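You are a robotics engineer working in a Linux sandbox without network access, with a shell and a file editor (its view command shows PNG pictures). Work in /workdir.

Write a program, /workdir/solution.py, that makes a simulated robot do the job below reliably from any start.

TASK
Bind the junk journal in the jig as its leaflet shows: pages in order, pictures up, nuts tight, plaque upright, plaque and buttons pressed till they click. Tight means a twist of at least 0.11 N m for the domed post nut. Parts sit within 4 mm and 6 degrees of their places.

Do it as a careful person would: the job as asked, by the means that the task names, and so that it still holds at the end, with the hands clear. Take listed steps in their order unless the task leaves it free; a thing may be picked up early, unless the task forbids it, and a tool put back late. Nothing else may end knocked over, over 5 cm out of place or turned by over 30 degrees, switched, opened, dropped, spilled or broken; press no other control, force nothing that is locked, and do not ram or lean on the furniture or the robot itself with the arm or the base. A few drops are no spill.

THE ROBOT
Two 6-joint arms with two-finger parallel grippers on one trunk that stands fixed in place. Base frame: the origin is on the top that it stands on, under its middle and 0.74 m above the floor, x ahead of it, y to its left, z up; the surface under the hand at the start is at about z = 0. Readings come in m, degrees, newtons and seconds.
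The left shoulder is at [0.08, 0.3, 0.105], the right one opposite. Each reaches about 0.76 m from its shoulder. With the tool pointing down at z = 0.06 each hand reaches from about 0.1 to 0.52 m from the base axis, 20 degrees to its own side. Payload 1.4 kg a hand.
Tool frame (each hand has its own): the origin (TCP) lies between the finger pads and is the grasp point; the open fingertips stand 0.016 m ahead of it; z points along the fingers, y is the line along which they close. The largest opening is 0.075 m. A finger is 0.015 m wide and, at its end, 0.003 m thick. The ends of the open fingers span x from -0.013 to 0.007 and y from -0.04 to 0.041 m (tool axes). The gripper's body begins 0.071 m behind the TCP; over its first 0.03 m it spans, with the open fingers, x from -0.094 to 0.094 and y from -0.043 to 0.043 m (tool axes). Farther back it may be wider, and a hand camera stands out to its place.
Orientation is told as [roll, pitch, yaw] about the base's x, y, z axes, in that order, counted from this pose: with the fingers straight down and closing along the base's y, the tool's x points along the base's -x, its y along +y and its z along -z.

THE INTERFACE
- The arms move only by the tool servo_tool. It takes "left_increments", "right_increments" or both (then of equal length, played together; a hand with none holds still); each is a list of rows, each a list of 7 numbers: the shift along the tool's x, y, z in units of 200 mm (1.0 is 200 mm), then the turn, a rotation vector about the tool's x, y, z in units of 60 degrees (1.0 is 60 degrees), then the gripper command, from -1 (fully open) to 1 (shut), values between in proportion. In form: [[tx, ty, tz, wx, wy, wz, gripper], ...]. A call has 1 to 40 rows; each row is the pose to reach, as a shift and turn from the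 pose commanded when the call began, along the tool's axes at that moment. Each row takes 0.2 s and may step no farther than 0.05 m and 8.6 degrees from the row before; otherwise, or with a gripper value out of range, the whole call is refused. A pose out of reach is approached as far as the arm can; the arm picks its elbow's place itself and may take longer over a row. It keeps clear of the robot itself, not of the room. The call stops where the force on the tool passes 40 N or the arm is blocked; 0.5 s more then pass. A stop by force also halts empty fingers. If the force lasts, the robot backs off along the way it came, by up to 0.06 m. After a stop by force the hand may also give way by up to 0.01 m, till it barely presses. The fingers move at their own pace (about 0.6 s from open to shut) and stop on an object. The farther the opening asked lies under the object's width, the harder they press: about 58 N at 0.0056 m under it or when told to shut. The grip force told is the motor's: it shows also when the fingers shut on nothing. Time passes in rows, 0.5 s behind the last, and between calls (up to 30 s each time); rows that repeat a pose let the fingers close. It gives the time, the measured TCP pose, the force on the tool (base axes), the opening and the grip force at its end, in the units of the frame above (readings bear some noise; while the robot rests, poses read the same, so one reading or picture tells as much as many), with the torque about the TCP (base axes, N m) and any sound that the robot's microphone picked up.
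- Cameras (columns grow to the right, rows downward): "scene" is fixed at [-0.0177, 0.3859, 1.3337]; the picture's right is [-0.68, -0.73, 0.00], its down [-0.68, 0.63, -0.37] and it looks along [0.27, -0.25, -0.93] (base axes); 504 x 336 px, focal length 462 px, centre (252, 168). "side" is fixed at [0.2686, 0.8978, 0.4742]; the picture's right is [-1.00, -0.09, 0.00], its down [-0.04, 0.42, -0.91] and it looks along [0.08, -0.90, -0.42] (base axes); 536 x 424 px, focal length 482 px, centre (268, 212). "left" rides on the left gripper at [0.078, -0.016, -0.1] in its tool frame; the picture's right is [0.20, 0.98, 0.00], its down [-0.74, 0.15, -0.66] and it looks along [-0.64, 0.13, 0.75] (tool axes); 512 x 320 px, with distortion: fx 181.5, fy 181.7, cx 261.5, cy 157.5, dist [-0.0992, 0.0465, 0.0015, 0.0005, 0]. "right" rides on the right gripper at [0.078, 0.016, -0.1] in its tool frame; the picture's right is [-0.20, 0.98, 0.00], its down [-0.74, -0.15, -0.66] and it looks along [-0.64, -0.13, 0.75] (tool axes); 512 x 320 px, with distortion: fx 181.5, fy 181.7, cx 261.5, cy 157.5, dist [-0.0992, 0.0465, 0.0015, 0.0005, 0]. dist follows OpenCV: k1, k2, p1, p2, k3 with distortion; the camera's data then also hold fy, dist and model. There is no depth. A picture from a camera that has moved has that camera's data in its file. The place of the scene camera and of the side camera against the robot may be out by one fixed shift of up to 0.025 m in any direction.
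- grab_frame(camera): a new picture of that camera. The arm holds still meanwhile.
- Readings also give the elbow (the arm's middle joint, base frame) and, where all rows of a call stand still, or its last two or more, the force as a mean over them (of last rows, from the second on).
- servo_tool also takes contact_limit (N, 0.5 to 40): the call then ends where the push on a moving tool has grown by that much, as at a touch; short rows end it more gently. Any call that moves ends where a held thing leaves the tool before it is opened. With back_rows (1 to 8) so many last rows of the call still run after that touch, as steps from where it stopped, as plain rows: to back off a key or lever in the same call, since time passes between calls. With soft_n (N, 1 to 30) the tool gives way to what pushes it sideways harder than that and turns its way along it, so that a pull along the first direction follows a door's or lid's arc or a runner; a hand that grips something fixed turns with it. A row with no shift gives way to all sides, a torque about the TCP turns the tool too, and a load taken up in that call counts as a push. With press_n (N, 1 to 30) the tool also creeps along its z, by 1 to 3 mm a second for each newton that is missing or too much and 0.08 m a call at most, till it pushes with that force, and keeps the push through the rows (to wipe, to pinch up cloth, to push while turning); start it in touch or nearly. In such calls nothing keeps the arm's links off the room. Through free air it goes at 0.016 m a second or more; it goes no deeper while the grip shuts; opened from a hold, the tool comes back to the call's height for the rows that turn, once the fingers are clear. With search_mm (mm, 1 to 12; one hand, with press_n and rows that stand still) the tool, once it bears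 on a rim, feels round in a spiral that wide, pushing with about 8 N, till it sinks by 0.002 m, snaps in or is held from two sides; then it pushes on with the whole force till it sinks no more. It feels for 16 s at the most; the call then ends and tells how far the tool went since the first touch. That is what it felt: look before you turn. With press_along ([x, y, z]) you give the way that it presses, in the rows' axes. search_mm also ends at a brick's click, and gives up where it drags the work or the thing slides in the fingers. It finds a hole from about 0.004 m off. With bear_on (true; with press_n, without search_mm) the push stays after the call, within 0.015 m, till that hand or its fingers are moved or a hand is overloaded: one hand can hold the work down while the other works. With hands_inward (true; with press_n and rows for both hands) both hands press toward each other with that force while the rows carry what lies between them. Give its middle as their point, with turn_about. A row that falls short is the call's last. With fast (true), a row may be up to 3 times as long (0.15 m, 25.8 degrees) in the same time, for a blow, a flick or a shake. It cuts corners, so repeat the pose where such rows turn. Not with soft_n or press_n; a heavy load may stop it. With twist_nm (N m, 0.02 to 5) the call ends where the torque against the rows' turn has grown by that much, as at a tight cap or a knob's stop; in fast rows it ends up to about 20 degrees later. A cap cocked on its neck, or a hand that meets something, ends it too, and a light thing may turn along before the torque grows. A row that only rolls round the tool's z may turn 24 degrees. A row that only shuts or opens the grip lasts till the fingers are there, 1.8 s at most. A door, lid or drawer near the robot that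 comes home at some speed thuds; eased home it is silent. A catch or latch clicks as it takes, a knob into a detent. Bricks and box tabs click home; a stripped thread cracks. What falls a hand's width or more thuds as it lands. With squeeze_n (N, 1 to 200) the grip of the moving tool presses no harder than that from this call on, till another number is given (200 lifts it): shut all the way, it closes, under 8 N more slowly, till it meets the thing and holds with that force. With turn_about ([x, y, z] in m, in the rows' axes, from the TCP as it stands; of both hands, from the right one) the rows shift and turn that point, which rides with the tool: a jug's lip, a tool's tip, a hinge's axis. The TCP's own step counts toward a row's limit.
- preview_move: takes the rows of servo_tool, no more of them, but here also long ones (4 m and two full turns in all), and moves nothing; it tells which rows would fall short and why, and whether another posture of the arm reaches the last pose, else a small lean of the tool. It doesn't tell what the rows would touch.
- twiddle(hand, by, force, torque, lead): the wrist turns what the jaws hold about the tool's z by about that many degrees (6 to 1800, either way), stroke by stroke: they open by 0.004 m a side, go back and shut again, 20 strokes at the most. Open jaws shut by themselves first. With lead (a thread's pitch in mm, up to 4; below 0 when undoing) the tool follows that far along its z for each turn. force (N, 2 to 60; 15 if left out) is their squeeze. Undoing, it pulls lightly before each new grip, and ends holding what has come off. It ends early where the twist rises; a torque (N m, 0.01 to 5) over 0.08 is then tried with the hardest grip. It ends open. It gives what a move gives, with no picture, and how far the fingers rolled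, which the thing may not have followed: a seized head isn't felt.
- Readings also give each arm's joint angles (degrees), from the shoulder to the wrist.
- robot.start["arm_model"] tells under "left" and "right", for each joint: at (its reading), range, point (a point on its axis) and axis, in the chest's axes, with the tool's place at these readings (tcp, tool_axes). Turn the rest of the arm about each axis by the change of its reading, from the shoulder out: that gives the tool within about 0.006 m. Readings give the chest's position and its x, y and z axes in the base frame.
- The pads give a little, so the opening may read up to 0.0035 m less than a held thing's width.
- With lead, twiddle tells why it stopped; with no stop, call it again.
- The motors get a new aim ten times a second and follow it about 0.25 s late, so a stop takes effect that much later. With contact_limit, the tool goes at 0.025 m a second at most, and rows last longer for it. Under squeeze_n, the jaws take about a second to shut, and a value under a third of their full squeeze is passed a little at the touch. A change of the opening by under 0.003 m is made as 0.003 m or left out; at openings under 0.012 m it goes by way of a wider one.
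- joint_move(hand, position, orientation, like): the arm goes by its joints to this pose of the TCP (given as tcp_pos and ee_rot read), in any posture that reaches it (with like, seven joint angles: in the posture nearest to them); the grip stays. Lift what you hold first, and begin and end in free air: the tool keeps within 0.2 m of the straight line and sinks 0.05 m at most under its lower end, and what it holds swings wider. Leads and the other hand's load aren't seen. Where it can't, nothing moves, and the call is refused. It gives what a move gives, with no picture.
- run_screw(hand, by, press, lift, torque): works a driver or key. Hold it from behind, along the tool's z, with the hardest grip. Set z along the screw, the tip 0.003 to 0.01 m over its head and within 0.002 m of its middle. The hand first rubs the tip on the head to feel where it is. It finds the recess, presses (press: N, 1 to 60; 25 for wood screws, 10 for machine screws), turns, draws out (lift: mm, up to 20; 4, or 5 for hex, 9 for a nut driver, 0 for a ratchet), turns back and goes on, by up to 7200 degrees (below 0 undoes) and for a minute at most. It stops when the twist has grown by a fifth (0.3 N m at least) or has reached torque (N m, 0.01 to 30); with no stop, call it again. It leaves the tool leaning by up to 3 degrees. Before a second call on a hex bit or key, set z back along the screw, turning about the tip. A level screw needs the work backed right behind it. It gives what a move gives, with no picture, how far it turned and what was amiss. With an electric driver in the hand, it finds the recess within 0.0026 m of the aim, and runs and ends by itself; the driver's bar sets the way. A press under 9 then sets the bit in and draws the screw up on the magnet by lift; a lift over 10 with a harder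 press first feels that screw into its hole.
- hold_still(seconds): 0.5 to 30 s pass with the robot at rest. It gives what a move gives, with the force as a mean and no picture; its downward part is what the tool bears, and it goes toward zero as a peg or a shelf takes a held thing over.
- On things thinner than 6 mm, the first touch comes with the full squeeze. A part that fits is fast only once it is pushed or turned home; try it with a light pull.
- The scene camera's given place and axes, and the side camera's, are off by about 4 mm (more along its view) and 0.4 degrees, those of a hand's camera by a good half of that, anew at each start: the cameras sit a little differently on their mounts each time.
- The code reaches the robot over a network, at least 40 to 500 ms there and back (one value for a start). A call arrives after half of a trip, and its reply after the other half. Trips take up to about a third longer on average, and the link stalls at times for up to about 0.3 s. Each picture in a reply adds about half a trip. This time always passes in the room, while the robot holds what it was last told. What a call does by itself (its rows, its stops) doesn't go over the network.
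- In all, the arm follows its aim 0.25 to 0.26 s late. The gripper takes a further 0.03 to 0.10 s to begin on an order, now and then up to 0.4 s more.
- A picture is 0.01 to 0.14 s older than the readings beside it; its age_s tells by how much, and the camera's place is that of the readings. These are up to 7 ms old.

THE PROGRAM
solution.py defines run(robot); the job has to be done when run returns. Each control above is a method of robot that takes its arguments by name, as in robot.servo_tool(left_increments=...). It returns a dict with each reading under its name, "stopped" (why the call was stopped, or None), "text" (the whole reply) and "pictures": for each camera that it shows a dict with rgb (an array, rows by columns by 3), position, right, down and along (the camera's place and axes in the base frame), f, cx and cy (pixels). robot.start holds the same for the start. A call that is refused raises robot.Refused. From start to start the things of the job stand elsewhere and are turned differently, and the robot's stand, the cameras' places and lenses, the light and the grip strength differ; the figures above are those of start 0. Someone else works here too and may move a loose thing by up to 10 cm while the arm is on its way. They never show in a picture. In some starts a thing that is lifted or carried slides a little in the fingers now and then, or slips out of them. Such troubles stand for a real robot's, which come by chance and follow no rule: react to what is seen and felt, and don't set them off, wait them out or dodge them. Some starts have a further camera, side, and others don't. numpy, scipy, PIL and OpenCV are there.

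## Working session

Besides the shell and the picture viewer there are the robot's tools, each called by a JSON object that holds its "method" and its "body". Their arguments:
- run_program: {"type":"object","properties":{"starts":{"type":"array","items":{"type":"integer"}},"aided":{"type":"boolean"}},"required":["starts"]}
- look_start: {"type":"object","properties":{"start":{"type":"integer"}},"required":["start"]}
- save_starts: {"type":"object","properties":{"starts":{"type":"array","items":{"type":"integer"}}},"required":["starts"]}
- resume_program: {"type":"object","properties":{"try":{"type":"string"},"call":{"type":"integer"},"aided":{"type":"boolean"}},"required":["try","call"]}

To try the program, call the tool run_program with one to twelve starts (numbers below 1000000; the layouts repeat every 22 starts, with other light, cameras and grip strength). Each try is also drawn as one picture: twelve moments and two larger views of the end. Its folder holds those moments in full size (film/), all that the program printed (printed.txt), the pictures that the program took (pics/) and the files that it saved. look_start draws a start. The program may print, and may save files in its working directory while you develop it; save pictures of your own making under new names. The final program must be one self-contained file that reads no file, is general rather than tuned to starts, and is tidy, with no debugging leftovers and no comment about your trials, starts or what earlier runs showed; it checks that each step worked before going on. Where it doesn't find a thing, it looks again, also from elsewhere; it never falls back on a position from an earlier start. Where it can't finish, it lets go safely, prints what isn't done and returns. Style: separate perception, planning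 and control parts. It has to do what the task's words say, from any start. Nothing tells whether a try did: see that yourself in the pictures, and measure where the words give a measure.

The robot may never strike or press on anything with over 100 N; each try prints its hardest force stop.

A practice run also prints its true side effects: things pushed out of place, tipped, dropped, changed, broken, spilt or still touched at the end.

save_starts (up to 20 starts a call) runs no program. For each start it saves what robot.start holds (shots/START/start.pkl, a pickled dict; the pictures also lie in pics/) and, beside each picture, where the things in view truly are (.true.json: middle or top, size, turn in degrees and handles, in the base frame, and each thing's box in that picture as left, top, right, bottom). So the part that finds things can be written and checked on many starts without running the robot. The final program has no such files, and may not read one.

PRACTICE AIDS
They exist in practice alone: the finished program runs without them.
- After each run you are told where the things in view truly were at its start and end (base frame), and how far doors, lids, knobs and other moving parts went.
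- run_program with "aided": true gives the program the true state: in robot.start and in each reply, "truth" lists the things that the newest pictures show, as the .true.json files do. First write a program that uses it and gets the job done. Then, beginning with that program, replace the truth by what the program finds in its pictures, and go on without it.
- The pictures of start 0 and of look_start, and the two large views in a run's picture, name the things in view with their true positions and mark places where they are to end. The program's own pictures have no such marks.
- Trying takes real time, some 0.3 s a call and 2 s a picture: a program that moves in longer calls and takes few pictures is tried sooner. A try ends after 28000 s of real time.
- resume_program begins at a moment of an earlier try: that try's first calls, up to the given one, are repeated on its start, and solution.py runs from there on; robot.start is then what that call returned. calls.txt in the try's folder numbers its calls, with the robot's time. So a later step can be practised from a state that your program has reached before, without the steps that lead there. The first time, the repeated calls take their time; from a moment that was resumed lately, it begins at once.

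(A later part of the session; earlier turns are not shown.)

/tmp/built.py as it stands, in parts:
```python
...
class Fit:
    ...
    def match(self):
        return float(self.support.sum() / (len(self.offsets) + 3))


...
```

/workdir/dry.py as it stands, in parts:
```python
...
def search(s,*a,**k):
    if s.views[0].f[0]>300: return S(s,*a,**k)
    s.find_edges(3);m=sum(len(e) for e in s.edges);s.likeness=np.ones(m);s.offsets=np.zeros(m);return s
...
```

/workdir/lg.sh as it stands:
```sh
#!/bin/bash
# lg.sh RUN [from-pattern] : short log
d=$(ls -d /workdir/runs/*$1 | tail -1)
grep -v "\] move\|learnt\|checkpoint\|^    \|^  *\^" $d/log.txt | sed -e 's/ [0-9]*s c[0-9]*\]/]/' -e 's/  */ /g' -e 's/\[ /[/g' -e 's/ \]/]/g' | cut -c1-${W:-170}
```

View /workdir/runs/024_start47/film.png

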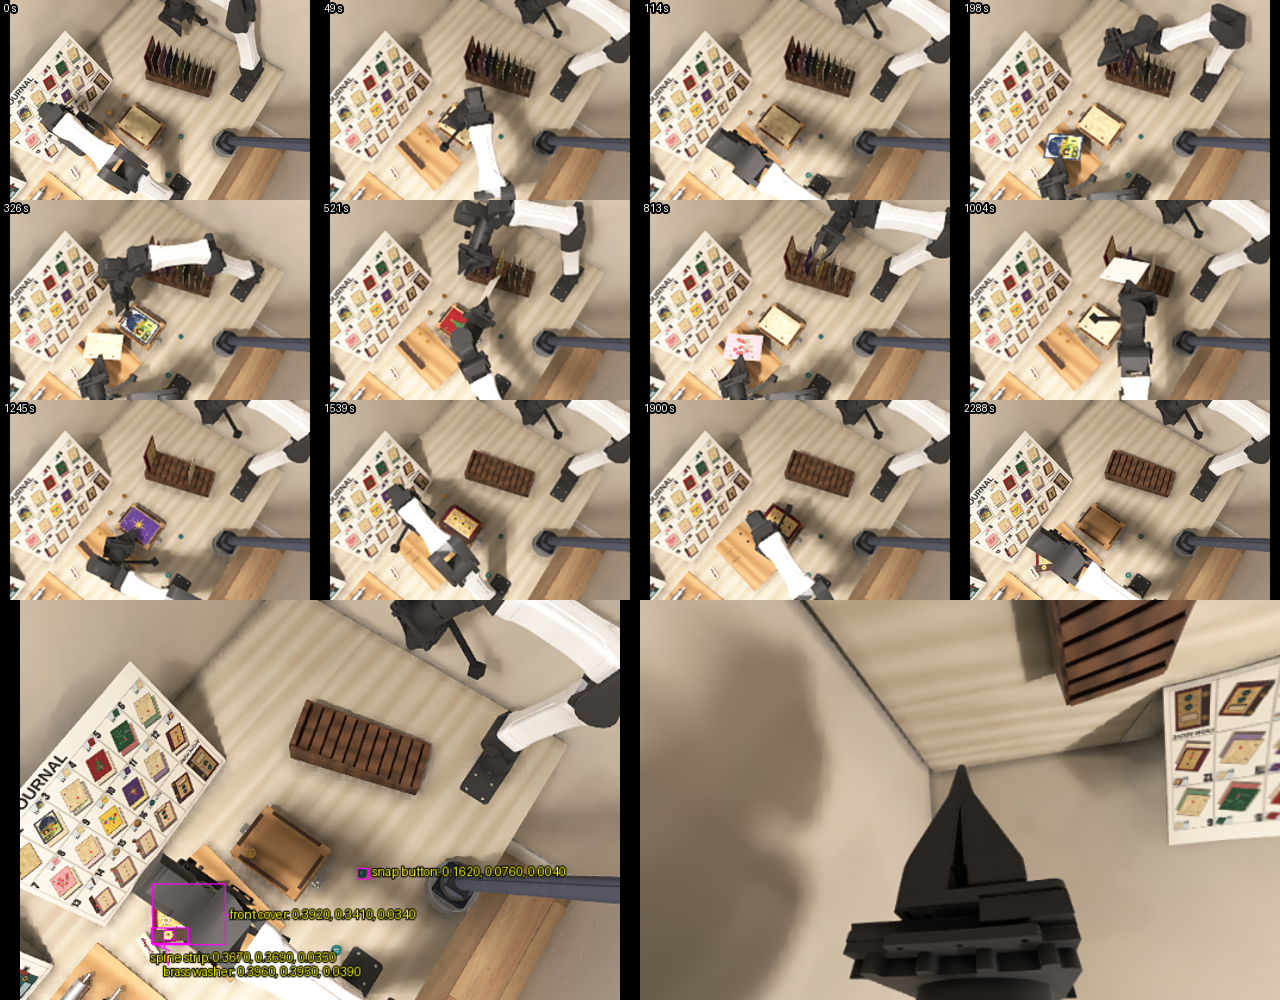

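```bash
cd /workdir && cat m.py | head -30; ls runs/024_start47/f | grep -E "^(18[0-9]|19[0-9]|20[0-9])" | grep jpg | tr '\n' ' '; python m.py 024_start47 3 500 194 195 196 197 198 199 200 201 204; W=200 ./lg.sh 024_start44 | awk '/grasp nut/{f=1} f' | grep -v stroke | head -70
```

```text
"""m.py RUNDIR cols w n1 n2 ... : montage of numbered debug pictures -> v/a.png ; n may be a-b or n@x0,y0,x1,y1 (fractions*100)"""
import sys,glob,cv2,dev
d=glob.glob(f'/workdir/runs/*{sys.argv[1]}')[-1];cols,w=int(sys.argv[2]),int(sys.argv[3]);ims=[];lab=[]
for a in sys.argv[4:]:
    a,_,c=a.partition('@');r=[int(x) for x in a.split('-')]
    for n in range(r[0],r[-1]+1):
        f=glob.glob(f'{d}/f/{n:03d}_*.jpg')[0];im=cv2.imread(f)
        if c:
            x0,y0,x1,y1=[float(x)/100 for x in c.split(',')];H,W=im.shape[:2];im=im[int(y0*H):int(y1*H),int(x0*W):int(x1*W)]
        ims.append(im);lab.append(f.split('/')[-1][:-4])
dev.sheet(ims,'/workdir/v/a.png',cols,(w,int(w*max(i.shape[0]/i.shape[1] for i in ims))),lab)
180_held_nut.jpg 181_home_nut.jpg 182_lying_nut.jpg 183_ready_nut.jpg 184_at_nut.jpg 185_survey.jpg 186_survey.jpg 187_survey.jpg 188_survey.jpg 189_survey.jpg 190_survey.jpg 191_lying_nut.jpg 192_ready_nut.jpg 193_at_nut.jpg 194_jig.jpg 195_held_nut.jpg 196_jig.jpg 197_held_nut.jpg 198_jig.jpg 199_held_nut.jpg 200_down_nut.jpg 201_lying_nut.jpg 202_ready_nut.jpg 203_at_nut.jpg 204_jig.jpg 205_held_nut.jpg [668] grasp nut left True tip [0. 0. 2.75] tool z [0. 0. -1.]
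[671] #161 ready_nut match 0.47/26 d [0.9 1.1 -0.] [0. 0. 0.]
[675] touch gap 2.738 rise -2.902 short [-0.2249 -0.4795 -3.0931]
[677] #162 at_nut [0.171 1.4421 0.6753]
[678] gripped 0.018 58.500
[683] #163 jig match 0.25/626 d [-0.2 0.1 -1.6] [-0. -0. 0.1]
[683] #164 held_nut match 0.32/22 d [1.1 -1.8 0.2] [-0.1 0. 0.] tilt 0.460 [0.32, 0.34]
[684] rim -1.133 [0.1, -1.4, 8.1]
[685] peck [0. 0. 0.] [0.1 -0.3 0.2] [3.8, -1.1, 8.9]
[686] peck [-0.2 1. 0.] [0.3 -0.1 0.2] [-3.2, 2.5, 3.0]
[687] peck [-0.8 1. 0.] [-0. -0.1 0.2] [-3.3, 2.0, 3.1]
[688] peck [-0.8 1.2 0.] [-0.1 -0.1 0.2] [-3.9, 2.4, 3.4]
[689] peck [-0.2 1.5 0.] [0.3 -0.3 0.2] [-2.9, 2.1, 2.9]
[690] peck [-0.5 1.5 0.] [0.2 0.3 0.2] [-2.9, 1.8, 3.1]
[691] peck [-1.5 0.8 0.] [-0.5 -0.2 0.4] [-4.8, 1.6, 3.5]
[692] peck [-0.8 1.5 0.] [0.6 1. 0.2] [-3.4, 1.9, 3.0]
[693] peck [-1.5 1. 0.] [-0.4 1.3 0.3] [-2.9, 2.0, 3.4]
[695] #165 jig match 0.27/647 d [-0.4 -1.3 -1.1] [-0.1 -0. -0.2]
[695] #166 held_nut match 0.40/21 d [0.7 0.5 -0.1] [0. 0. -0.] tilt 0.463 [0.4, 0.42]
[696] rim 0.044 [3.4, -1.0, 10.3]
[697] peck [0. 0. 0.] [2.2 0.7 -2.7] [1.4, -0.7, 5.8]
[742] #167 home_nut match 0.31/26 d [0.3 0.2 0.] [0. 0. 0.]
[746] #168 lying_nut match 0.46/30 d [0.6 2.2 0.] [0. 0. 0.] 0 [256.3 382.2 8.]
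[746] grasp nut left True tip [0. 0. 2.75] tool z [0. 0. -1.]
[749] #169 ready_nut match 0.51/26 d [1. 1. -0.] [0. 0. 0.]
[753] touch gap 2.749 rise -2.524 short [0.3375 0.0189 -3.4775]
[755] #170 at_nut [0.4712 0.8236 0.5848]
[756] gripped 0.019 57.700
[760] #171 jig match 0.47/493 d [1.3 0.8 0.3] [0.1 0. 0.1]
[760] #172 held_nut match 0.33/16 d [0.3 -3.5 0.6] [0.1 -0. 0.] tilt 0.219 [0.11, 0.33]
[761] rim -2.361 [2.0, -2.8, 7.1]
[762] peck [0. 0. 0.] [0.1 -0.4 0.1] [1.0, -2.0, 7.4]
[763] peck [-0.2 1. 0.] [0.8 0.6 0.3] [3.1, -1.3, 4.8]
[764] peck [-1. 0.5 0.] [-1. 0.1 0.3] [4.0, -1.4, 4.7]
[765] peck [-0.5 1.5 0.] [-0.2 0.5 0.2] [2.9, -1.2, 3.8]
[766] peck [0. -1.8 0.] [1. -2.3 0.2] [2.0, -0.8, 5.2]
[767] peck [-1. -1.5 0.] [-1. -2.1 0.1] [2.4, -1.1, 5.4]
[768] peck [1.8 -0.5 0.] [3.1 -1.9 0.3] [2.7, -0.9, 4.7]
[769] peck [1.8 -0.5 0.] [2.5 -1.5 0.1] [2.7, -1.5, 4.9]
[770] peck [-0.5 2. 0.] [-0.3 1.1 0.2] [2.4, -1.3, 4.8]
[772] #173 jig match 0.43/483 d [1. -1.5 0.4] [-0.2 -0.1 -0.2]
[772] #174 held_nut match 0.25/14 d [0.1 0.5 -0.] [0. 0. 0.] tilt 0.385 [0.25, 0.24]
[773] rim -2.866 [1.9, 0.0, 5.9]
[774] peck [0. 0. 0.] [0.6 -1.4 0.2] [1.7, -2.0, 7.4]
[775] peck [-0.2 0.2 0.] [0.4 -1.3 0.4] [1.2, -1.8, 5.3]
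[776] peck [-0.2 0.5 0.] [0.4 -1.4 0.4] [2.6, -1.1, 4.6]
[777] peck [-0.2 0.5 0.] [-0.1 -0.6 0.2] [1.7, -1.3, 5.3]
[778] peck [0. 1. 0.] [-0.1 0.3 0.2] [1.9, -1.0, 4.3]
[779] peck [1. 1. 0.] [1.6 -0.1 0.3] [2.7, -1.5, 5.1]
[780] peck [-0.2 1.5 0.] [0.4 0.8 0.1] [1.3, -0.8, 2.9]
[781] peck [-1.5 0.2 0.] [-0.9 0.7 0.] [2.6, -0.3, 5.3]
[782] peck [-1.8 -0.8 0.] [-1.3 -2.4 0.1] [1.5, -1.3, 5.2]
[784] #175 jig match 0.44/493 d [1.3 0.4 0.2] [-0.1 0.1 0.]
[784] #176 held_nut match 0.26/19 d [0.4 -1.5 0.3] [0.1 0. 0.] tilt 0.458 [0.14, 0.26]
[785] rim -2.724 [2.0, -2.4, 7.0]
[786] peck [0. 0. 0.] [0.4 -0.4 0.] [1.0, -2.0, 7.5]
[787] peck [-0.8 0.5 0.] [-0.1 -0.8 0.2] [3.3, -0.9, 4.9]
[788] peck [-0.5 1. 0.] [0.5 0.8 0.2] [1.7, 0.0, 4.2]
[789] peck [-1.2 0.5 0.] [-0.5 -0.1 0.2] [2.8, -2.3, 4.0]
[790] peck [-1.2 1. 0.] [-0.7 -0.1 0.1] [2.2, -1.5, 4.2]
[791] peck [-1. 1.5 0.] [-0.3 0.3 0.] [1.5, -1.9, 4.2]
[792] peck [1.8 -0.2 0.] [1.7 -1. 0.2] [3.1, -1.9, 4.1]
[793] peck [-1.2 1.5 0.] [-1.7 -0. 0.1] [1.2, 0.8, 3.9]
[794] peck [-0.8 1.8 0.] [-0.2 -0.2 0.1] [3.2, -2.2, 4.2]
[795] AGAIN the nut doesn't go on 
[800] #177 down_nut [-0.1615 -1.1181 -0.6983]
[805] #178 lying_nut match 0.54/25 d [0.1 2. 0.] [0. 0. 0.] 0 [293.6 454.7 0.]
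[805] grasp nut left True tip [0. 0. 2.75] tool z [0. 0. -1.]
[808] #179 ready_nut match 0.45/26 d [-0.9 1.2 -0.] [0. 0. 0.]
[812] touch gap 2.752 rise -2.107 short [0.7341 -0.527 -3.8894]
```

View /workdir/v/a.png

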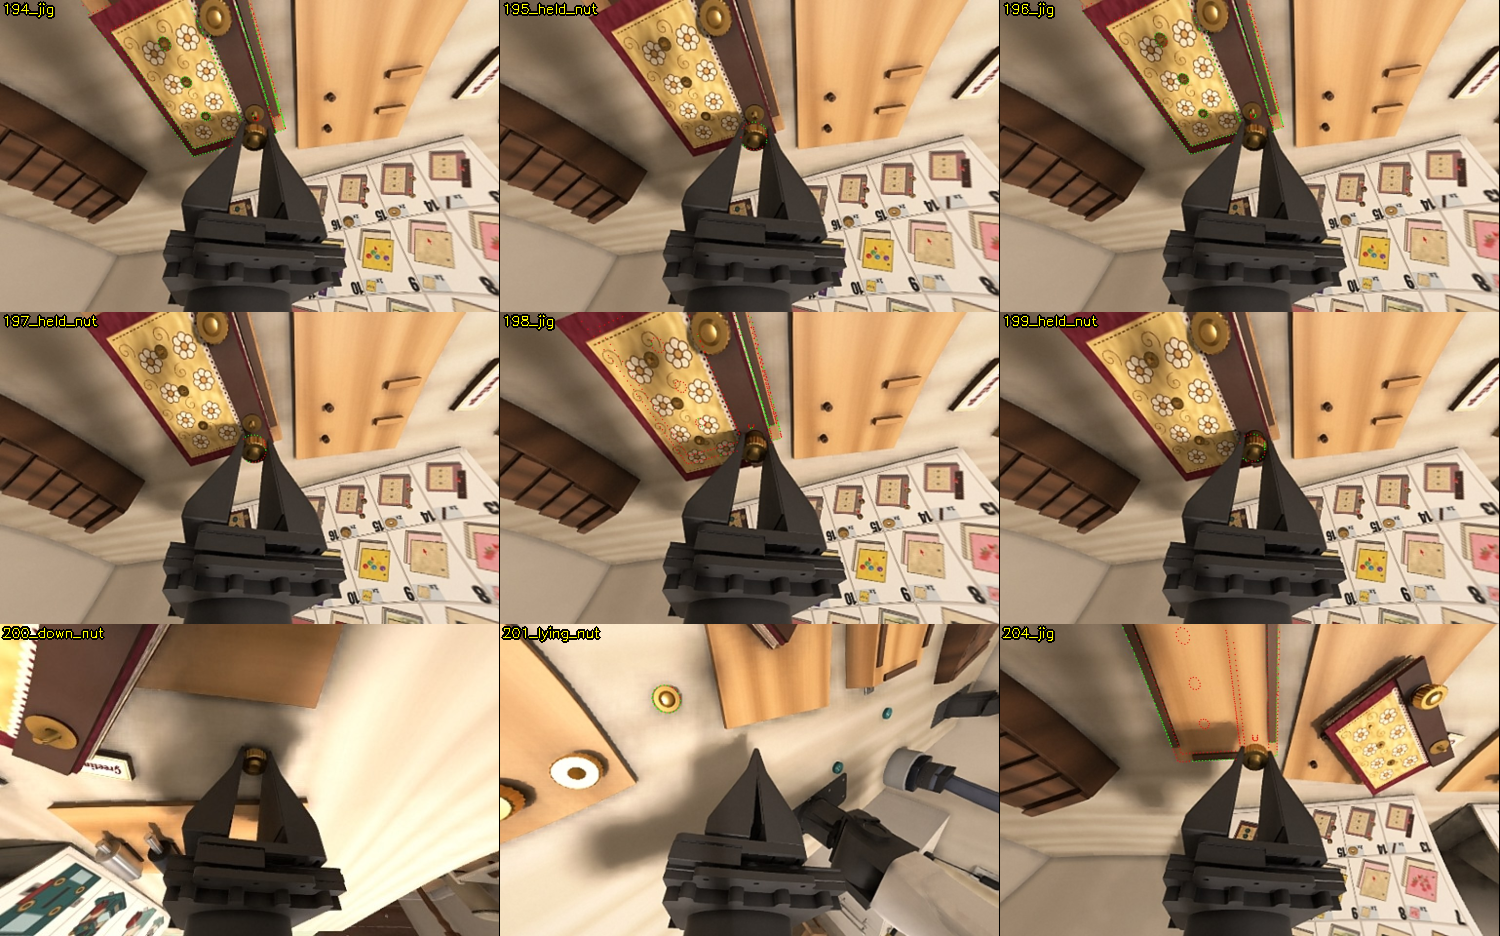

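```bash
cd /workdir && cat > pk.py <<'E'
import sys,re,glob
for d in sorted(glob.glob(f'runs/{sys.argv[1]}_start*')):
    out=[];cur=None
    for l in open(d+'/log.txt'):
        m=re.match(r'\[(\d+) \d+s c\d+\] (.*)',l)
        if not m: continue
        t=m.group(2)
        if re.match(r'#\d+ held_(strip|washer|nut|plaque|button)',t):
            kind=re.search(r'held_(\w+)',t).group(1);mt=re.search(r'match ([\d.]+)',t).group(1)
        if t.startswith('rim'):
            cur=[kind,mt,float(t.split()[1]),[]];out.append(cur)
        if t.startswith('peck') and cur:
            v=re.findall(r'\[([^\]]*)\]',t);cur[3].append([float(x) for x in v[1].split()])
    print(d[-7:],' | '.join(f"{k[:3]} r{r:.1f} n{len(p)} ({p[-1][0]:.1f},{p[-1][1]:.1f},{p[-1][2]:.1f})" for k,mt,r,p in out if p))
E
python pk.py 024; grep -n "SINKING\|def next_peck\|def stirring" -A0 src/*.py; sed -n '/^def next_peck/,/^def [a-z_]*(/p' src/e_plans_small.py; grep -n "SINKING =" -B3 -A8 src/e_plans_small.py
```

```text
start44 str r0.2 n1 (-0.6,-1.1,-8.8) | was r0.9 n4 (0.1,-0.7,-3.8) | was r-0.5 n9 (0.8,0.2,-0.1) | was r-0.1 n5 (1.3,-0.9,-7.7) | nut r-1.1 n9 (-0.4,1.3,0.3) | nut r0.0 n1 (2.2,0.7,-2.7) | nut r-2.4 n9 (-0.3,1.1,0.2) | nut r-2.9 n9 (-1.3,-2.4,0.1) | nut r-2.7 n9 (-0.2,-0.2,0.1) | nut r-1.9 n4 (-1.0,-1.3,-2.7) | pla r-2.3 n1 (-0.0,-0.8,-1.7) | but r-3.5 n5 (0.2,2.4,-1.9) | but r-3.8 n1 (1.6,-0.8,-1.7)
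start45 
start46 
start47 str r-1.2 n1 (-0.2,-2.0,-8.2) | was r-2.5 n3 (0.6,-0.3,-4.4) | was r-1.6 n9 (-0.4,-0.0,-0.1) | was r-1.3 n1 (1.6,-0.0,-5.0) | nut r-1.9 n2 (0.9,-1.9,-2.7) | nut r-1.2 n9 (1.6,-0.3,0.4) | nut r-4.7 n9 (1.0,-1.0,0.3) | nut r-1.6 n9 (7.3,-2.0,0.3) | nut r-8.8 n1 (-0.4,-0.1,-7.8)
start48 str r0.7 n5 (0.4,-1.0,-9.4) | was r1.0 n1 (-0.1,-1.7,-6.9) | was r-0.2 n9 (-0.1,0.2,0.1) | was r0.7 n1 (1.5,-0.3,-5.6) | nut r0.4 n1 (0.7,-1.3,-2.6) | nut r0.1 n1 (-0.4,-1.7,-2.8) | pla r-1.5 n1 (0.0,-1.3,-1.7) | but r-1.9 n1 (0.7,-1.2,-1.9) | but r-3.1 n9 (0.7,-0.9,-0.1) | but r-2.2 n1 (1.7,-1.3,-1.8)
start49 str r0.4 n1 (-0.1,-1.7,-8.7) | was r0.7 n1 (0.1,-0.6,-7.7) | was r-0.3 n9 (1.7,1.2,-0.3) | was r-0.9 n9 (0.6,0.8,-0.1) | was r-1.8 n9 (2.4,-1.0,-6.0) | nut r0.1 n2 (1.2,-0.7,-2.5) | nut r-1.0 n2 (1.2,-0.9,-2.7) | pla r-1.3 n1 (-0.0,-1.4,-2.0) | but r-2.6 n2 (0.5,-1.7,-1.7) | but r-0.7 n1 (-0.7,-1.1,-1.9)
start50 str r-1.8 n1 (-0.3,-0.6,-5.7) | was r-1.5 n1 (0.1,0.3,-3.7) | was r-0.9 n1 (1.1,-0.1,-4.8) | nut r0.1 n9 (-0.4,-0.4,-2.7) | nut r0.4 n2 (0.3,0.5,-2.4) | pla r-1.2 n9 (1.0,0.4,0.2) | pla r-1.5 n1 (0.9,0.3,-1.6) | but r0.1 n1 (0.2,-0.1,-1.6) | but r-0.9 n1 (1.3,-1.6,-1.7)
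start51 str r-1.7 n1 (-0.8,0.2,-8.6) | was r-2.5 n3 (1.0,-0.1,-6.1) | was r-2.2 n2 (1.1,-1.0,-6.4) | nut r-1.9 n1 (1.2,-1.7,-2.8) | nut r-0.3 n3 (-1.0,2.1,-2.3) | pla r-1.9 n2 (0.9,1.2,-1.6) | but r-1.5 n1 (0.2,-0.8,-2.2) | but r-1.5 n1 (0.8,-0.4,-1.7)
start52 str r-0.1 n1 (0.1,-1.2,-9.0) | was r0.2 n1 (-0.3,-0.2,-7.0) | was r-0.7 n9 (1.3,-0.7,-0.1) | was r-6.6 n9 (0.6,-2.1,-1.0) | was r-2.4 n9 (0.5,-1.3,-0.3)
start53 str r-1.4 n1 (-0.2,-1.4,-7.6) | was r-1.8 n1 (0.6,0.1,-4.4) | was r-1.7 n2 (0.8,-2.0,-4.7) | nut r-0.5 n1 (1.1,-0.2,-2.7) | nut r0.1 n3 (0.9,0.3,-3.0) | pla r-0.9 n2 (1.5,1.7,-1.9) | but r-1.2 n9 (2.0,-1.0,-0.0) | but r-2.6 n9 (0.6,-0.9,-1.8) | but r-1.8 n1 (0.2,-1.1,-1.8)
start54 str r0.0 n2 (0.3,-1.9,-9.1) | was r-0.3 n1 (-0.3,-1.4,-6.6) | was r-0.0 n1 (-0.3,-0.5,-7.2) | nut r-0.4 n1 (0.3,-1.1,-2.4) | nut r-0.5 n1 (0.4,-0.2,-2.9) | pla r-1.8 n9 (-0.6,-0.8,0.9) | pla r-0.8 n2 (0.2,1.2,-1.8) | but r-2.5 n2 (1.4,0.3,-2.0) | but r-2.4 n1 (0.0,-1.6,-2.0)
src/e_plans_small.py:18:SINKING = {"strip": (0.011, 0.0055), "washer": (0.008, 0.0033), "nut": (0.007, 0.0016),
--
src/e_plans_small.py:270:def next_peck(missed):
--
src/e_plans_small.py:279:def stirring(radius, twist):
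--
src/i_parts.py:241:        depth, least = SINKING[self.kind]
def next_peck(missed):
    """Where, from the first aim, a hole most likely is after landings at the `missed` places."""
    grid = np.moveaxis(np.mgrid[-20:21, -20:21, 0:1][..., 0], 0, -1) * 0.00025
    chance = np.exp(-0.5 * (grid ** 2).sum(-1) / 0.0014 ** 2)
    for place in missed:
        chance *= 1 - 0.9 * np.exp(-(np.linalg.norm(grid[..., :2] - place[:2], axis=-1) / 0.0011) ** 4)
    return grid.reshape(-1, 3)[np.argmax(ndimage.gaussian_filter(chance, 3))]


def stirring(radius, twist):
15-TIGHT = 0.16
16-
17-# How far below the pin's top each part is sent, and how far it must sink to count as being on the pin.
18:SINKING = {"strip": (0.011, 0.0055), "washer": (0.008, 0.0033), "nut": (0.007, 0.0016),
19-           "button": (0.007, 0.0016), "plaque": (0.007, 0.0016)}
20-
21-
22-def table_points(bench):
23-    """A grid over the table round the jig, wherever a part could lie."""
24-    grid = np.array(list(itertools.product(*(np.arange(low + 0.01, high - 0.01, 0.015) for low, high in SEARCH_AREA), [0.008])))
25-    points = apply(bench.jig, grid)
26-    free = points[:, 0] > 0.07
```

```bash
cd /workdir && cat src/c_things_small.py
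```

```text
# =============================================================================
# Perception: the small parts, and all that is known of the bench
# =============================================================================

SEARCH_AREA = np.array([[-0.26, 0.215], [-0.22, 0.345]])
TRAY_SIZE = np.array([0.24, 0.15, 0.008])
TRAY_SEATS = [("strip", (0.045, 0.045, 0.016)), ("washer", (0.085, -0.035, 0.017)), ("washer", (0.04, -0.035, 0.017))]
PART_SIZES = {"strip": (0.142, 0.022, 0.004), "washer": (0.018, 0.018, 0.002), "nut": (0.02, 0.02, 0.0175),
              "button": (0.02, 0.02, 0.007), "plaque": (0.024, 0.052, 0.008)}
LOOKS = {"strip": "strip", "washer": "brass", "nut": "brass", "button": "button", "plaque": "plaque"}
PART_MATCH = 0.17
PART_COUNTS = {"strip": 1, "brass": 4, "button": 2, "plaque": 1}

# How dark the plaque's face is, by the millimetre, as it looks when upright.
GREETINGS = np.array([[float(c) for c in row] for row in """
10000000000000000000000000000000000000000000011
10000000000000000000000000000000000000000000011
10000112110000000000000000111000000000000000011
10001234321000000000000111232100000000000000001
10012354432110000000111233343100100111111100001
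10013553332222222222222576443222221233222211001
10014642123555555545655797664466643566656531001
10014653235677888789875786676688966888878741001
10013665556655798679864686676788866889878842001
10012478755543576456643565565666654799766631001
10001368633321233223322233333333322477533211001
10001466421110111111110111111111111465211100001
10001243210000000000000000000000001232100000001
10000111100000000000000000000000000111000000001
10000000000000000000000000000000000000000000001
10000000000000000000000000000000000000000000001
11000000000000000000000000000000000000000001111
""".split()], np.float32)[::-1, ::-1]


class Part(NamedTuple):
    """A small part and the pose of the middle of its underside."""
    kind: str
    T: np.ndarray


class Hint(NamedTuple):
    """Something on the table that looks like a part: what it looks like, how much so, and how good the view was."""
    look: str
    strength: float
    T: np.ndarray
    quality: float


def part_shape(kind):
    size = PART_SIZES[kind]
    middle = size[2] / 2 * Z
    if kind == "strip":
        return [Block(middle, size, (80, 55, 48))] + [Round((x, 0, size[2]), 0.0057, 2e-5, UNKNOWN) for x in POSTS[:, 0]]
    if kind == "washer":
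        return [Round(middle, size[0], size[2], (150, 120, 50), by_hue=True), Round(2 * middle, 0.0058, 2e-5, UNKNOWN)]
    if kind == "nut":
        return [Round(z * Z, diameter, height, (160, 115, 45), by_hue=True)
                for z, diameter, height in ((0.009, 0.02, 0.009), (0.00225, 0.013, 0.0045), (0.0148, 0.0085, 0.0026))]
    if kind == "button":
        return [Round(middle, size[0], size[2], (25, 100, 105), by_hue=True)]
    return [Block(middle, size, (75, 45, 35), (215, 205, 185))]


def part_middle(part):
    return apply(part.T, PART_SIZES[part.kind][2] / 2 * Z)


def tilt_of(T):
    """Degrees by which the z axis is off the vertical."""
    return float(np.degrees(np.arccos(np.clip(T[2, 2], -1, 1))))


def tray_shape():
    return [Block(TRAY_SIZE[2] / 2 * Z, TRAY_SIZE, (205, 145, 85), by_hue=True)]


class Bench:
    """What is known of the things on the table."""

    def __init__(self, jig):
        self.jig, self.rack, self.tray = jig, None, None
        self.leans = dict.fromkeys(range(len(SLOTS)), LEAN)
        self.laid, self.mounted, self.hints = [], [], []

    def without_last(self):  #DBG
        b = __import__("copy").copy(self); b.mounted = b.mounted[:-1]; return b  #DBG
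    def sheet_in(self, slot):
        return self.rack @ slot_pose(slot, self.leans[slot])

    def solids(self):
        """Poses and shapes of the jig, the rack and the parts on the journal."""
        rack = [] if self.rack is None else [(self.rack, rack_shape(self.leans))]
        return [(self.jig, jig_shape(self.laid)), *rack, *((part.T, part_shape(part.kind)) for part in self.mounted)]

    def ground(self, points):
        """Height of what lies flat under the points: the table, the tray or the jig's clamps."""
        x, y = np.abs(np.moveaxis(apply(inverse(self.jig), points), -1, 0))[:2]
        on_tray = (np.abs(apply(inverse(self.tray), points)[..., :2]) < TRAY_SIZE[:2] / 2).all(-1)
        return np.maximum(TRAY_SIZE[2] * on_tray, 0.004 * ((x < 0.105) & (y < 0.011)))

    def forget(self, look, point, radius=0.013):
        self.hints = [hint for hint in self.hints if hint.look != look or norm((hint.T[:3, 3] - point)[:2]) > radius]

    def expect(self, part):
        """Notes that a part is known to lie there."""
        self.forget(LOOKS[part.kind], part_middle(part))
        self.hints.append(Hint(LOOKS[part.kind], 5.0, level(pose(part_middle(part), part.T[:3, :3]), part.T[2, 3] + 0.008), 9.0))

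    def take_in(self, view):
        """Takes over the hints of a view, wherever it shows the table about as well as the earlier views did."""
        round_about = 0.011 * np.array([X, Y, -X, -Y]) + 0.003 * Z
        self.hints = [hint for hint in self.hints if view_quality(view, self, hint.T[:3, 3] + round_about).min() < 0.7 * hint.quality]
        self.hints += [new for new in spot_parts(view, self)
                       if all(old.look != new.look or norm((old.T - new.T)[:2, 3]) > 0.013 for old in self.hints)]

    def tray_parts(self):
        return [Part(kind, self.tray @ pose(seat)) for kind, seat in TRAY_SEATS]

    def likely_hints(self):
        """The strongest hints, as many of each look as there are parts still to be mounted."""
        left = Counter(PART_COUNTS) - Counter(LOOKS[part.kind] for part in self.mounted)
        ranked = sorted((hint for hint in self.hints if hint.strength > 1.3), key=lambda hint: -hint.strength)
        return [hint for look, count in left.items() for hint in [hint for hint in ranked if hint.look == look][:count]]


def blobs(measure, valid, points, step, threshold):
    """Places where a measure stands out from its surroundings over the size of a small part, and by how many thresholds."""
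    weight = valid.astype(np.float32)
    centre, surround = (cv2.GaussianBlur(measure * weight, (0, 0), s / step) / (cv2.GaussianBlur(weight, (0, 0), s / step) + 0.02)
                        for s in (0.004, 0.016))
    rise = (centre - surround) * valid / threshold
    peaks = (rise == ndimage.maximum_filter(rise, int(0.02 / step))) & (rise > 1)
    return [(strength, pose(point)) for strength, point in zip(rise[peaks], points[peaks])]


def lettering(light, valid, points, step):
    """Poses at which the brightness of a plan looks roughly like the plaque's word."""
    size = int(0.052 / step) | 1
    light = cv2.GaussianBlur(light, (0, 0), 0.0008 / step) - cv2.GaussianBlur(light, (0, 0), 0.012 / step)
    best, yaws = np.zeros_like(light), np.zeros_like(light)
    for yaw in range(0, 360, 8):
        M = cv2.getRotationMatrix2D(np.array(GREETINGS.shape[::-1]) / 2 - 0.5, yaw, 0.001 / step)
        M[:, 2] += size // 2 + 0.5 - np.array(GREETINGS.shape[::-1]) / 2
        inside = np.float32(cv2.warpAffine(np.ones_like(GREETINGS), M, (size, size)) > 0.99)
        word = -cv2.warpAffine(GREETINGS, M, (size, size))
        word = (word - word[inside > 0].mean()) * inside
        mean, square = (cv2.filter2D(image, -1, inside / inside.sum()) for image in (light, light ** 2))
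        score = cv2.filter2D(light, -1, word / norm(word)) / np.sqrt((np.abs(square - mean ** 2) + 0.001) * inside.sum())
        yaws[score > best] = yaw
        best = np.maximum(best, score)
    best *= ndimage.minimum_filter(valid, int(0.016 / step))
    peaks = (best == ndimage.maximum_filter(best, int(0.04 / step))) & (best > 0.6)
    return [flat_pose(point, yaw) for point, yaw in zip(points[peaks], yaws[peaks])]


def word_match(view, face):
    """How well the plaque's word is seen on the x-y plane of `face`, leaving out all that a plain stripe would show too."""
    def detail(image):
        image = image - image.mean(-1, keepdims=True)
        return image - image.mean(-2, keepdims=True)

    light = cv2.GaussianBlur(tones(view.plan(face, (0.0101, 0.0261), 0.001)[0])[..., 0], (0, 0), 0.7)
    seen, word = detail(np.lib.stride_tricks.sliding_window_view(light, GREETINGS.shape)), -detail(GREETINGS)
    return float(((seen * word).sum((-1, -2)) / norm(word) / np.sqrt((seen ** 2 + 1e-4).sum((-1, -2)))).max())


def read_plaque(view, face):
    """How well the word is seen, in thresholds, and the pose of the face turned so that the word reads right."""
    match, face = max(((word_match(view, face @ flat_pose((0, 0, 0), yaw)), face @ flat_pose((0, 0, 0), yaw)) for yaw in (0, 180)),
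                      key=lambda found: found[0])
    return match / 0.6, face


def view_quality(view, bench, points):
    """How well the view shows these points near the table: 0 if hidden, 1 from 0.3 m straight above."""
    clear = cast(view.eye, points.reshape(-1, 3), bench.solids(), UNKNOWN)[1].reshape(points.shape[:-1]) > 1.0
    distance = np.linalg.norm(points - view.eye, axis=-1)
    return (clear & view.shows(points)) * 0.3 * (view.eye[2] - points[..., 2]) ** 2 / distance ** 3


def spot_parts(view, bench, step=0.0015):
    """Hints of brass, of buttons and of the plaque on the table round the jig."""
    image, _, points = view.plan(bench.jig @ pose((*SEARCH_AREA.mean(1), 0.01)), np.ptp(SEARCH_AREA, axis=1) / 2, step)
    valid = view_quality(view, bench, points) > 0.3
    if not valid.any():
        return []
    light, warmth, green = np.moveaxis(tones(image), -1, 0)
    found = {"brass": blobs((green - 0.05 * warmth) * (warmth > 0), valid, points, step, 0.06),
             "button": blobs(green - warmth, valid, points, step, 0.35),
             "plaque": [read_plaque(view, face) for face in lettering(light, valid, points, step)]}
    hints = []
    for look, places in found.items():
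        for strength, T in (place for place in places if place[0] > 1):
            ray = view.eye - T[:3, 3]
            raised = shifted(T, ray / ray[2] * bench.ground(T[:3, 3]))
            hints.append(Hint(look, strength, raised, float(view_quality(view, bench, T[None, :3, 3])[0])))
    return hints


def spot_strip(view, bench, near):
    """Hints of the strip on the table round a point."""
    fit = find_on_table(view, part_shape("strip"), [(middle - 0.14, middle + 0.14) for middle in near[:2]], range(0, 180, 6), 6)
    return [Hint("strip", 1 + fit.match, level(fit.T, 0.008), 9.0)] if fit and fit.match > PART_MATCH else []


def resting(bench, kind, T):
    """The pose in which a part rests upright with its middle over T, or leans on an edge there."""
    size, foot = np.array(PART_SIZES[kind]), np.array(list(itertools.product(np.linspace(-1, 1, 9), repeat=2)))
    if size[0] == size[1]:
        foot = foot[np.linalg.norm(foot, axis=1) <= 1]
    foot = np.c_[foot * (0.005 if kind == "nut" else size[:2] / 2 - 0.0015), np.zeros(len(foot))]
    heights = bench.ground(apply(level(T), foot))
    if kind == "nut" or np.ptp(heights) == 0:
        return level(T, heights.max())
    height, *slope = linprog([1, 0, 0], -np.c_[np.ones(len(foot)), foot[:, :2]], -heights, bounds=[(0, 1), (-1, 1), (-1, 1)]).x
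    R = rotation(np.cross(Z, [-slope[0], -slope[1], 1]) * np.sinc(np.arctan(norm(slope)) / np.pi) ** -1 / norm([*slope, 1]))
    return level(T, height + size[2] / 2) @ pose(R=R) @ pose(-size[2] / 2 * Z)


def stances(bench, kind, T):
    """The poses that a part may have if its middle is over T."""
    for seat in bench.tray_parts():
        if seat.kind == kind and norm((seat.T - T)[:2, 3]) < 0.008:
            return [level(T, seat.T[2, 3])]
    upright = resting(bench, kind, T)
    if kind != "nut":
        return [upright]
    lying = [flat_pose(0.01 * Z, yaw) @ pose(R=turn(Y, 90)) @ pose(-0.009 * Z) for yaw in range(0, 360, 30)]
    return [upright] + [level(T, float(bench.ground(T[:3, 3]))) @ side for side in lying]


def surroundings(bench):
    return [*bench.solids(), (bench.tray, tray_shape())]


def refit_part(view, bench, part, shift, rise, tilt, yaw, tries=300):
    """Fits a lying part, given the doubts about its place, its height, its tilt and its yaw."""
    middle = PART_SIZES[part.kind][2] / 2 * Z
    yaw = 0 if PART_SIZES[part.kind][0] == PART_SIZES[part.kind][1] and tilt_of(part.T) < 1 else yaw
    loose = freedoms((shift, shift, rise), (tilt, tilt, yaw), part.T[:3, :3].T, middle)
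    return Fit([view], part_shape(part.kind), part.T, loose, surroundings(bench), TABLE).search(tries, pixels=2.5)


def find_tray(view, bench):
    x, y = bench.jig[:2, 3]
    return find_on_table(view, tray_shape(), ((x - 0.15, x + 0.15), (y + 0.13, y + 0.28)), range(-42, 55, 6), 8)


def has_hole(view, washer):
    """Whether the middle of a round brass part is darker and less yellow than its rim, as it is on a washer."""
    face = washer @ pose(PART_SIZES["washer"][2] * Z)
    image, _, points = view.plan(face, (0.008, 0.008), 0.0005)
    radius = np.linalg.norm(points - face[:3, 3], axis=-1)
    light, _, green = tones(image)[radius < 0.002].mean(0) - np.median(tones(image)[np.abs(radius - 0.0065) < 0.001], axis=0)
    return light < 0 and green < -0.065


def knurl_evidence(view, nut):
    """Above 0 where the stripes that a nut shows when it lies on its side run along the axis of this pose."""
    middle = part_middle(Part("nut", nut))
    facing = unit(view.eye - middle)
    across = unit(np.cross(nut[:3, 2], facing))
    image, _, points = view.plan(pose(middle, np.stack([across, np.cross(facing, across), facing], 1)), (0.008, 0.008), 0.0005)
    a, b = (slope[np.linalg.norm(points - middle, axis=-1) < 0.007] for slope in np.gradient(tones(image)[..., 0]))
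    weight = 1 / (np.hypot(a, b) + 0.02)
    return float(weight @ (a * a - b * b) / (weight @ (a * a + b * b) + 1e-9)) - 0.33


def locate_lying(view, bench, kind, T):
    """The best fit of a part of that kind whose middle is near T."""
    fits = []
    for stance in stances(bench, kind, T):
        leans = kind != "nut" and tilt_of(stance) > 1
        fits.append(refit_part(view, bench, Part(kind, stance), 0.003, 0.002 if leans else 0.0005, 6 * leans, 8))
    return max(fits, key=lambda fit: fit.match + (0.25 * knurl_evidence(view, fit.T) if tilt_of(fit.T) > 70 else 0))


def identify(view, bench, kind, T):
    """The part of that kind which the view shows near T, or None."""
    fit = locate_lying(view, bench, kind, T)
    show(fit, "lying_" + kind, round(tilt_of(fit.T)), fit.T[:3, 3] * 1e3)  #DBG
    part = Part(kind, fit.T)
    if fit.match < PART_MATCH:
        return None
    if LOOKS[kind] == "brass":
        washer = fit if kind == "washer" else locate_lying(view, bench, "washer", T)
        return part if (washer.match > PART_MATCH and has_hole(view, washer.T)) == (kind == "washer") else None
    if kind == "plaque":
        face = pose(PART_SIZES[kind][2] * Z)
        strength, top = read_plaque(view, part.T @ face)
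        return Part(kind, top @ inverse(face)) if strength > 1.2 else None
    return part


def locate_in_hand(view, bench, part, tool, slip=0.0015):
    """Fits a held part, which may lie otherwise between the pads than thought, or have slid."""
    middle = PART_SIZES[part.kind][2] / 2 * Z
    loose = freedoms((slip + 0.0005, 0.0015, slip / 2), (0.5, 1200 * slip, 0 if part.kind in ("nut", "washer", "button") else 0.7),
                     part.T[:3, :3].T @ tool[:3, :3], middle)
    return Fit([view], part_shape(part.kind), part.T, loose, surroundings(bench)).search(600, pixels=2.5)
```

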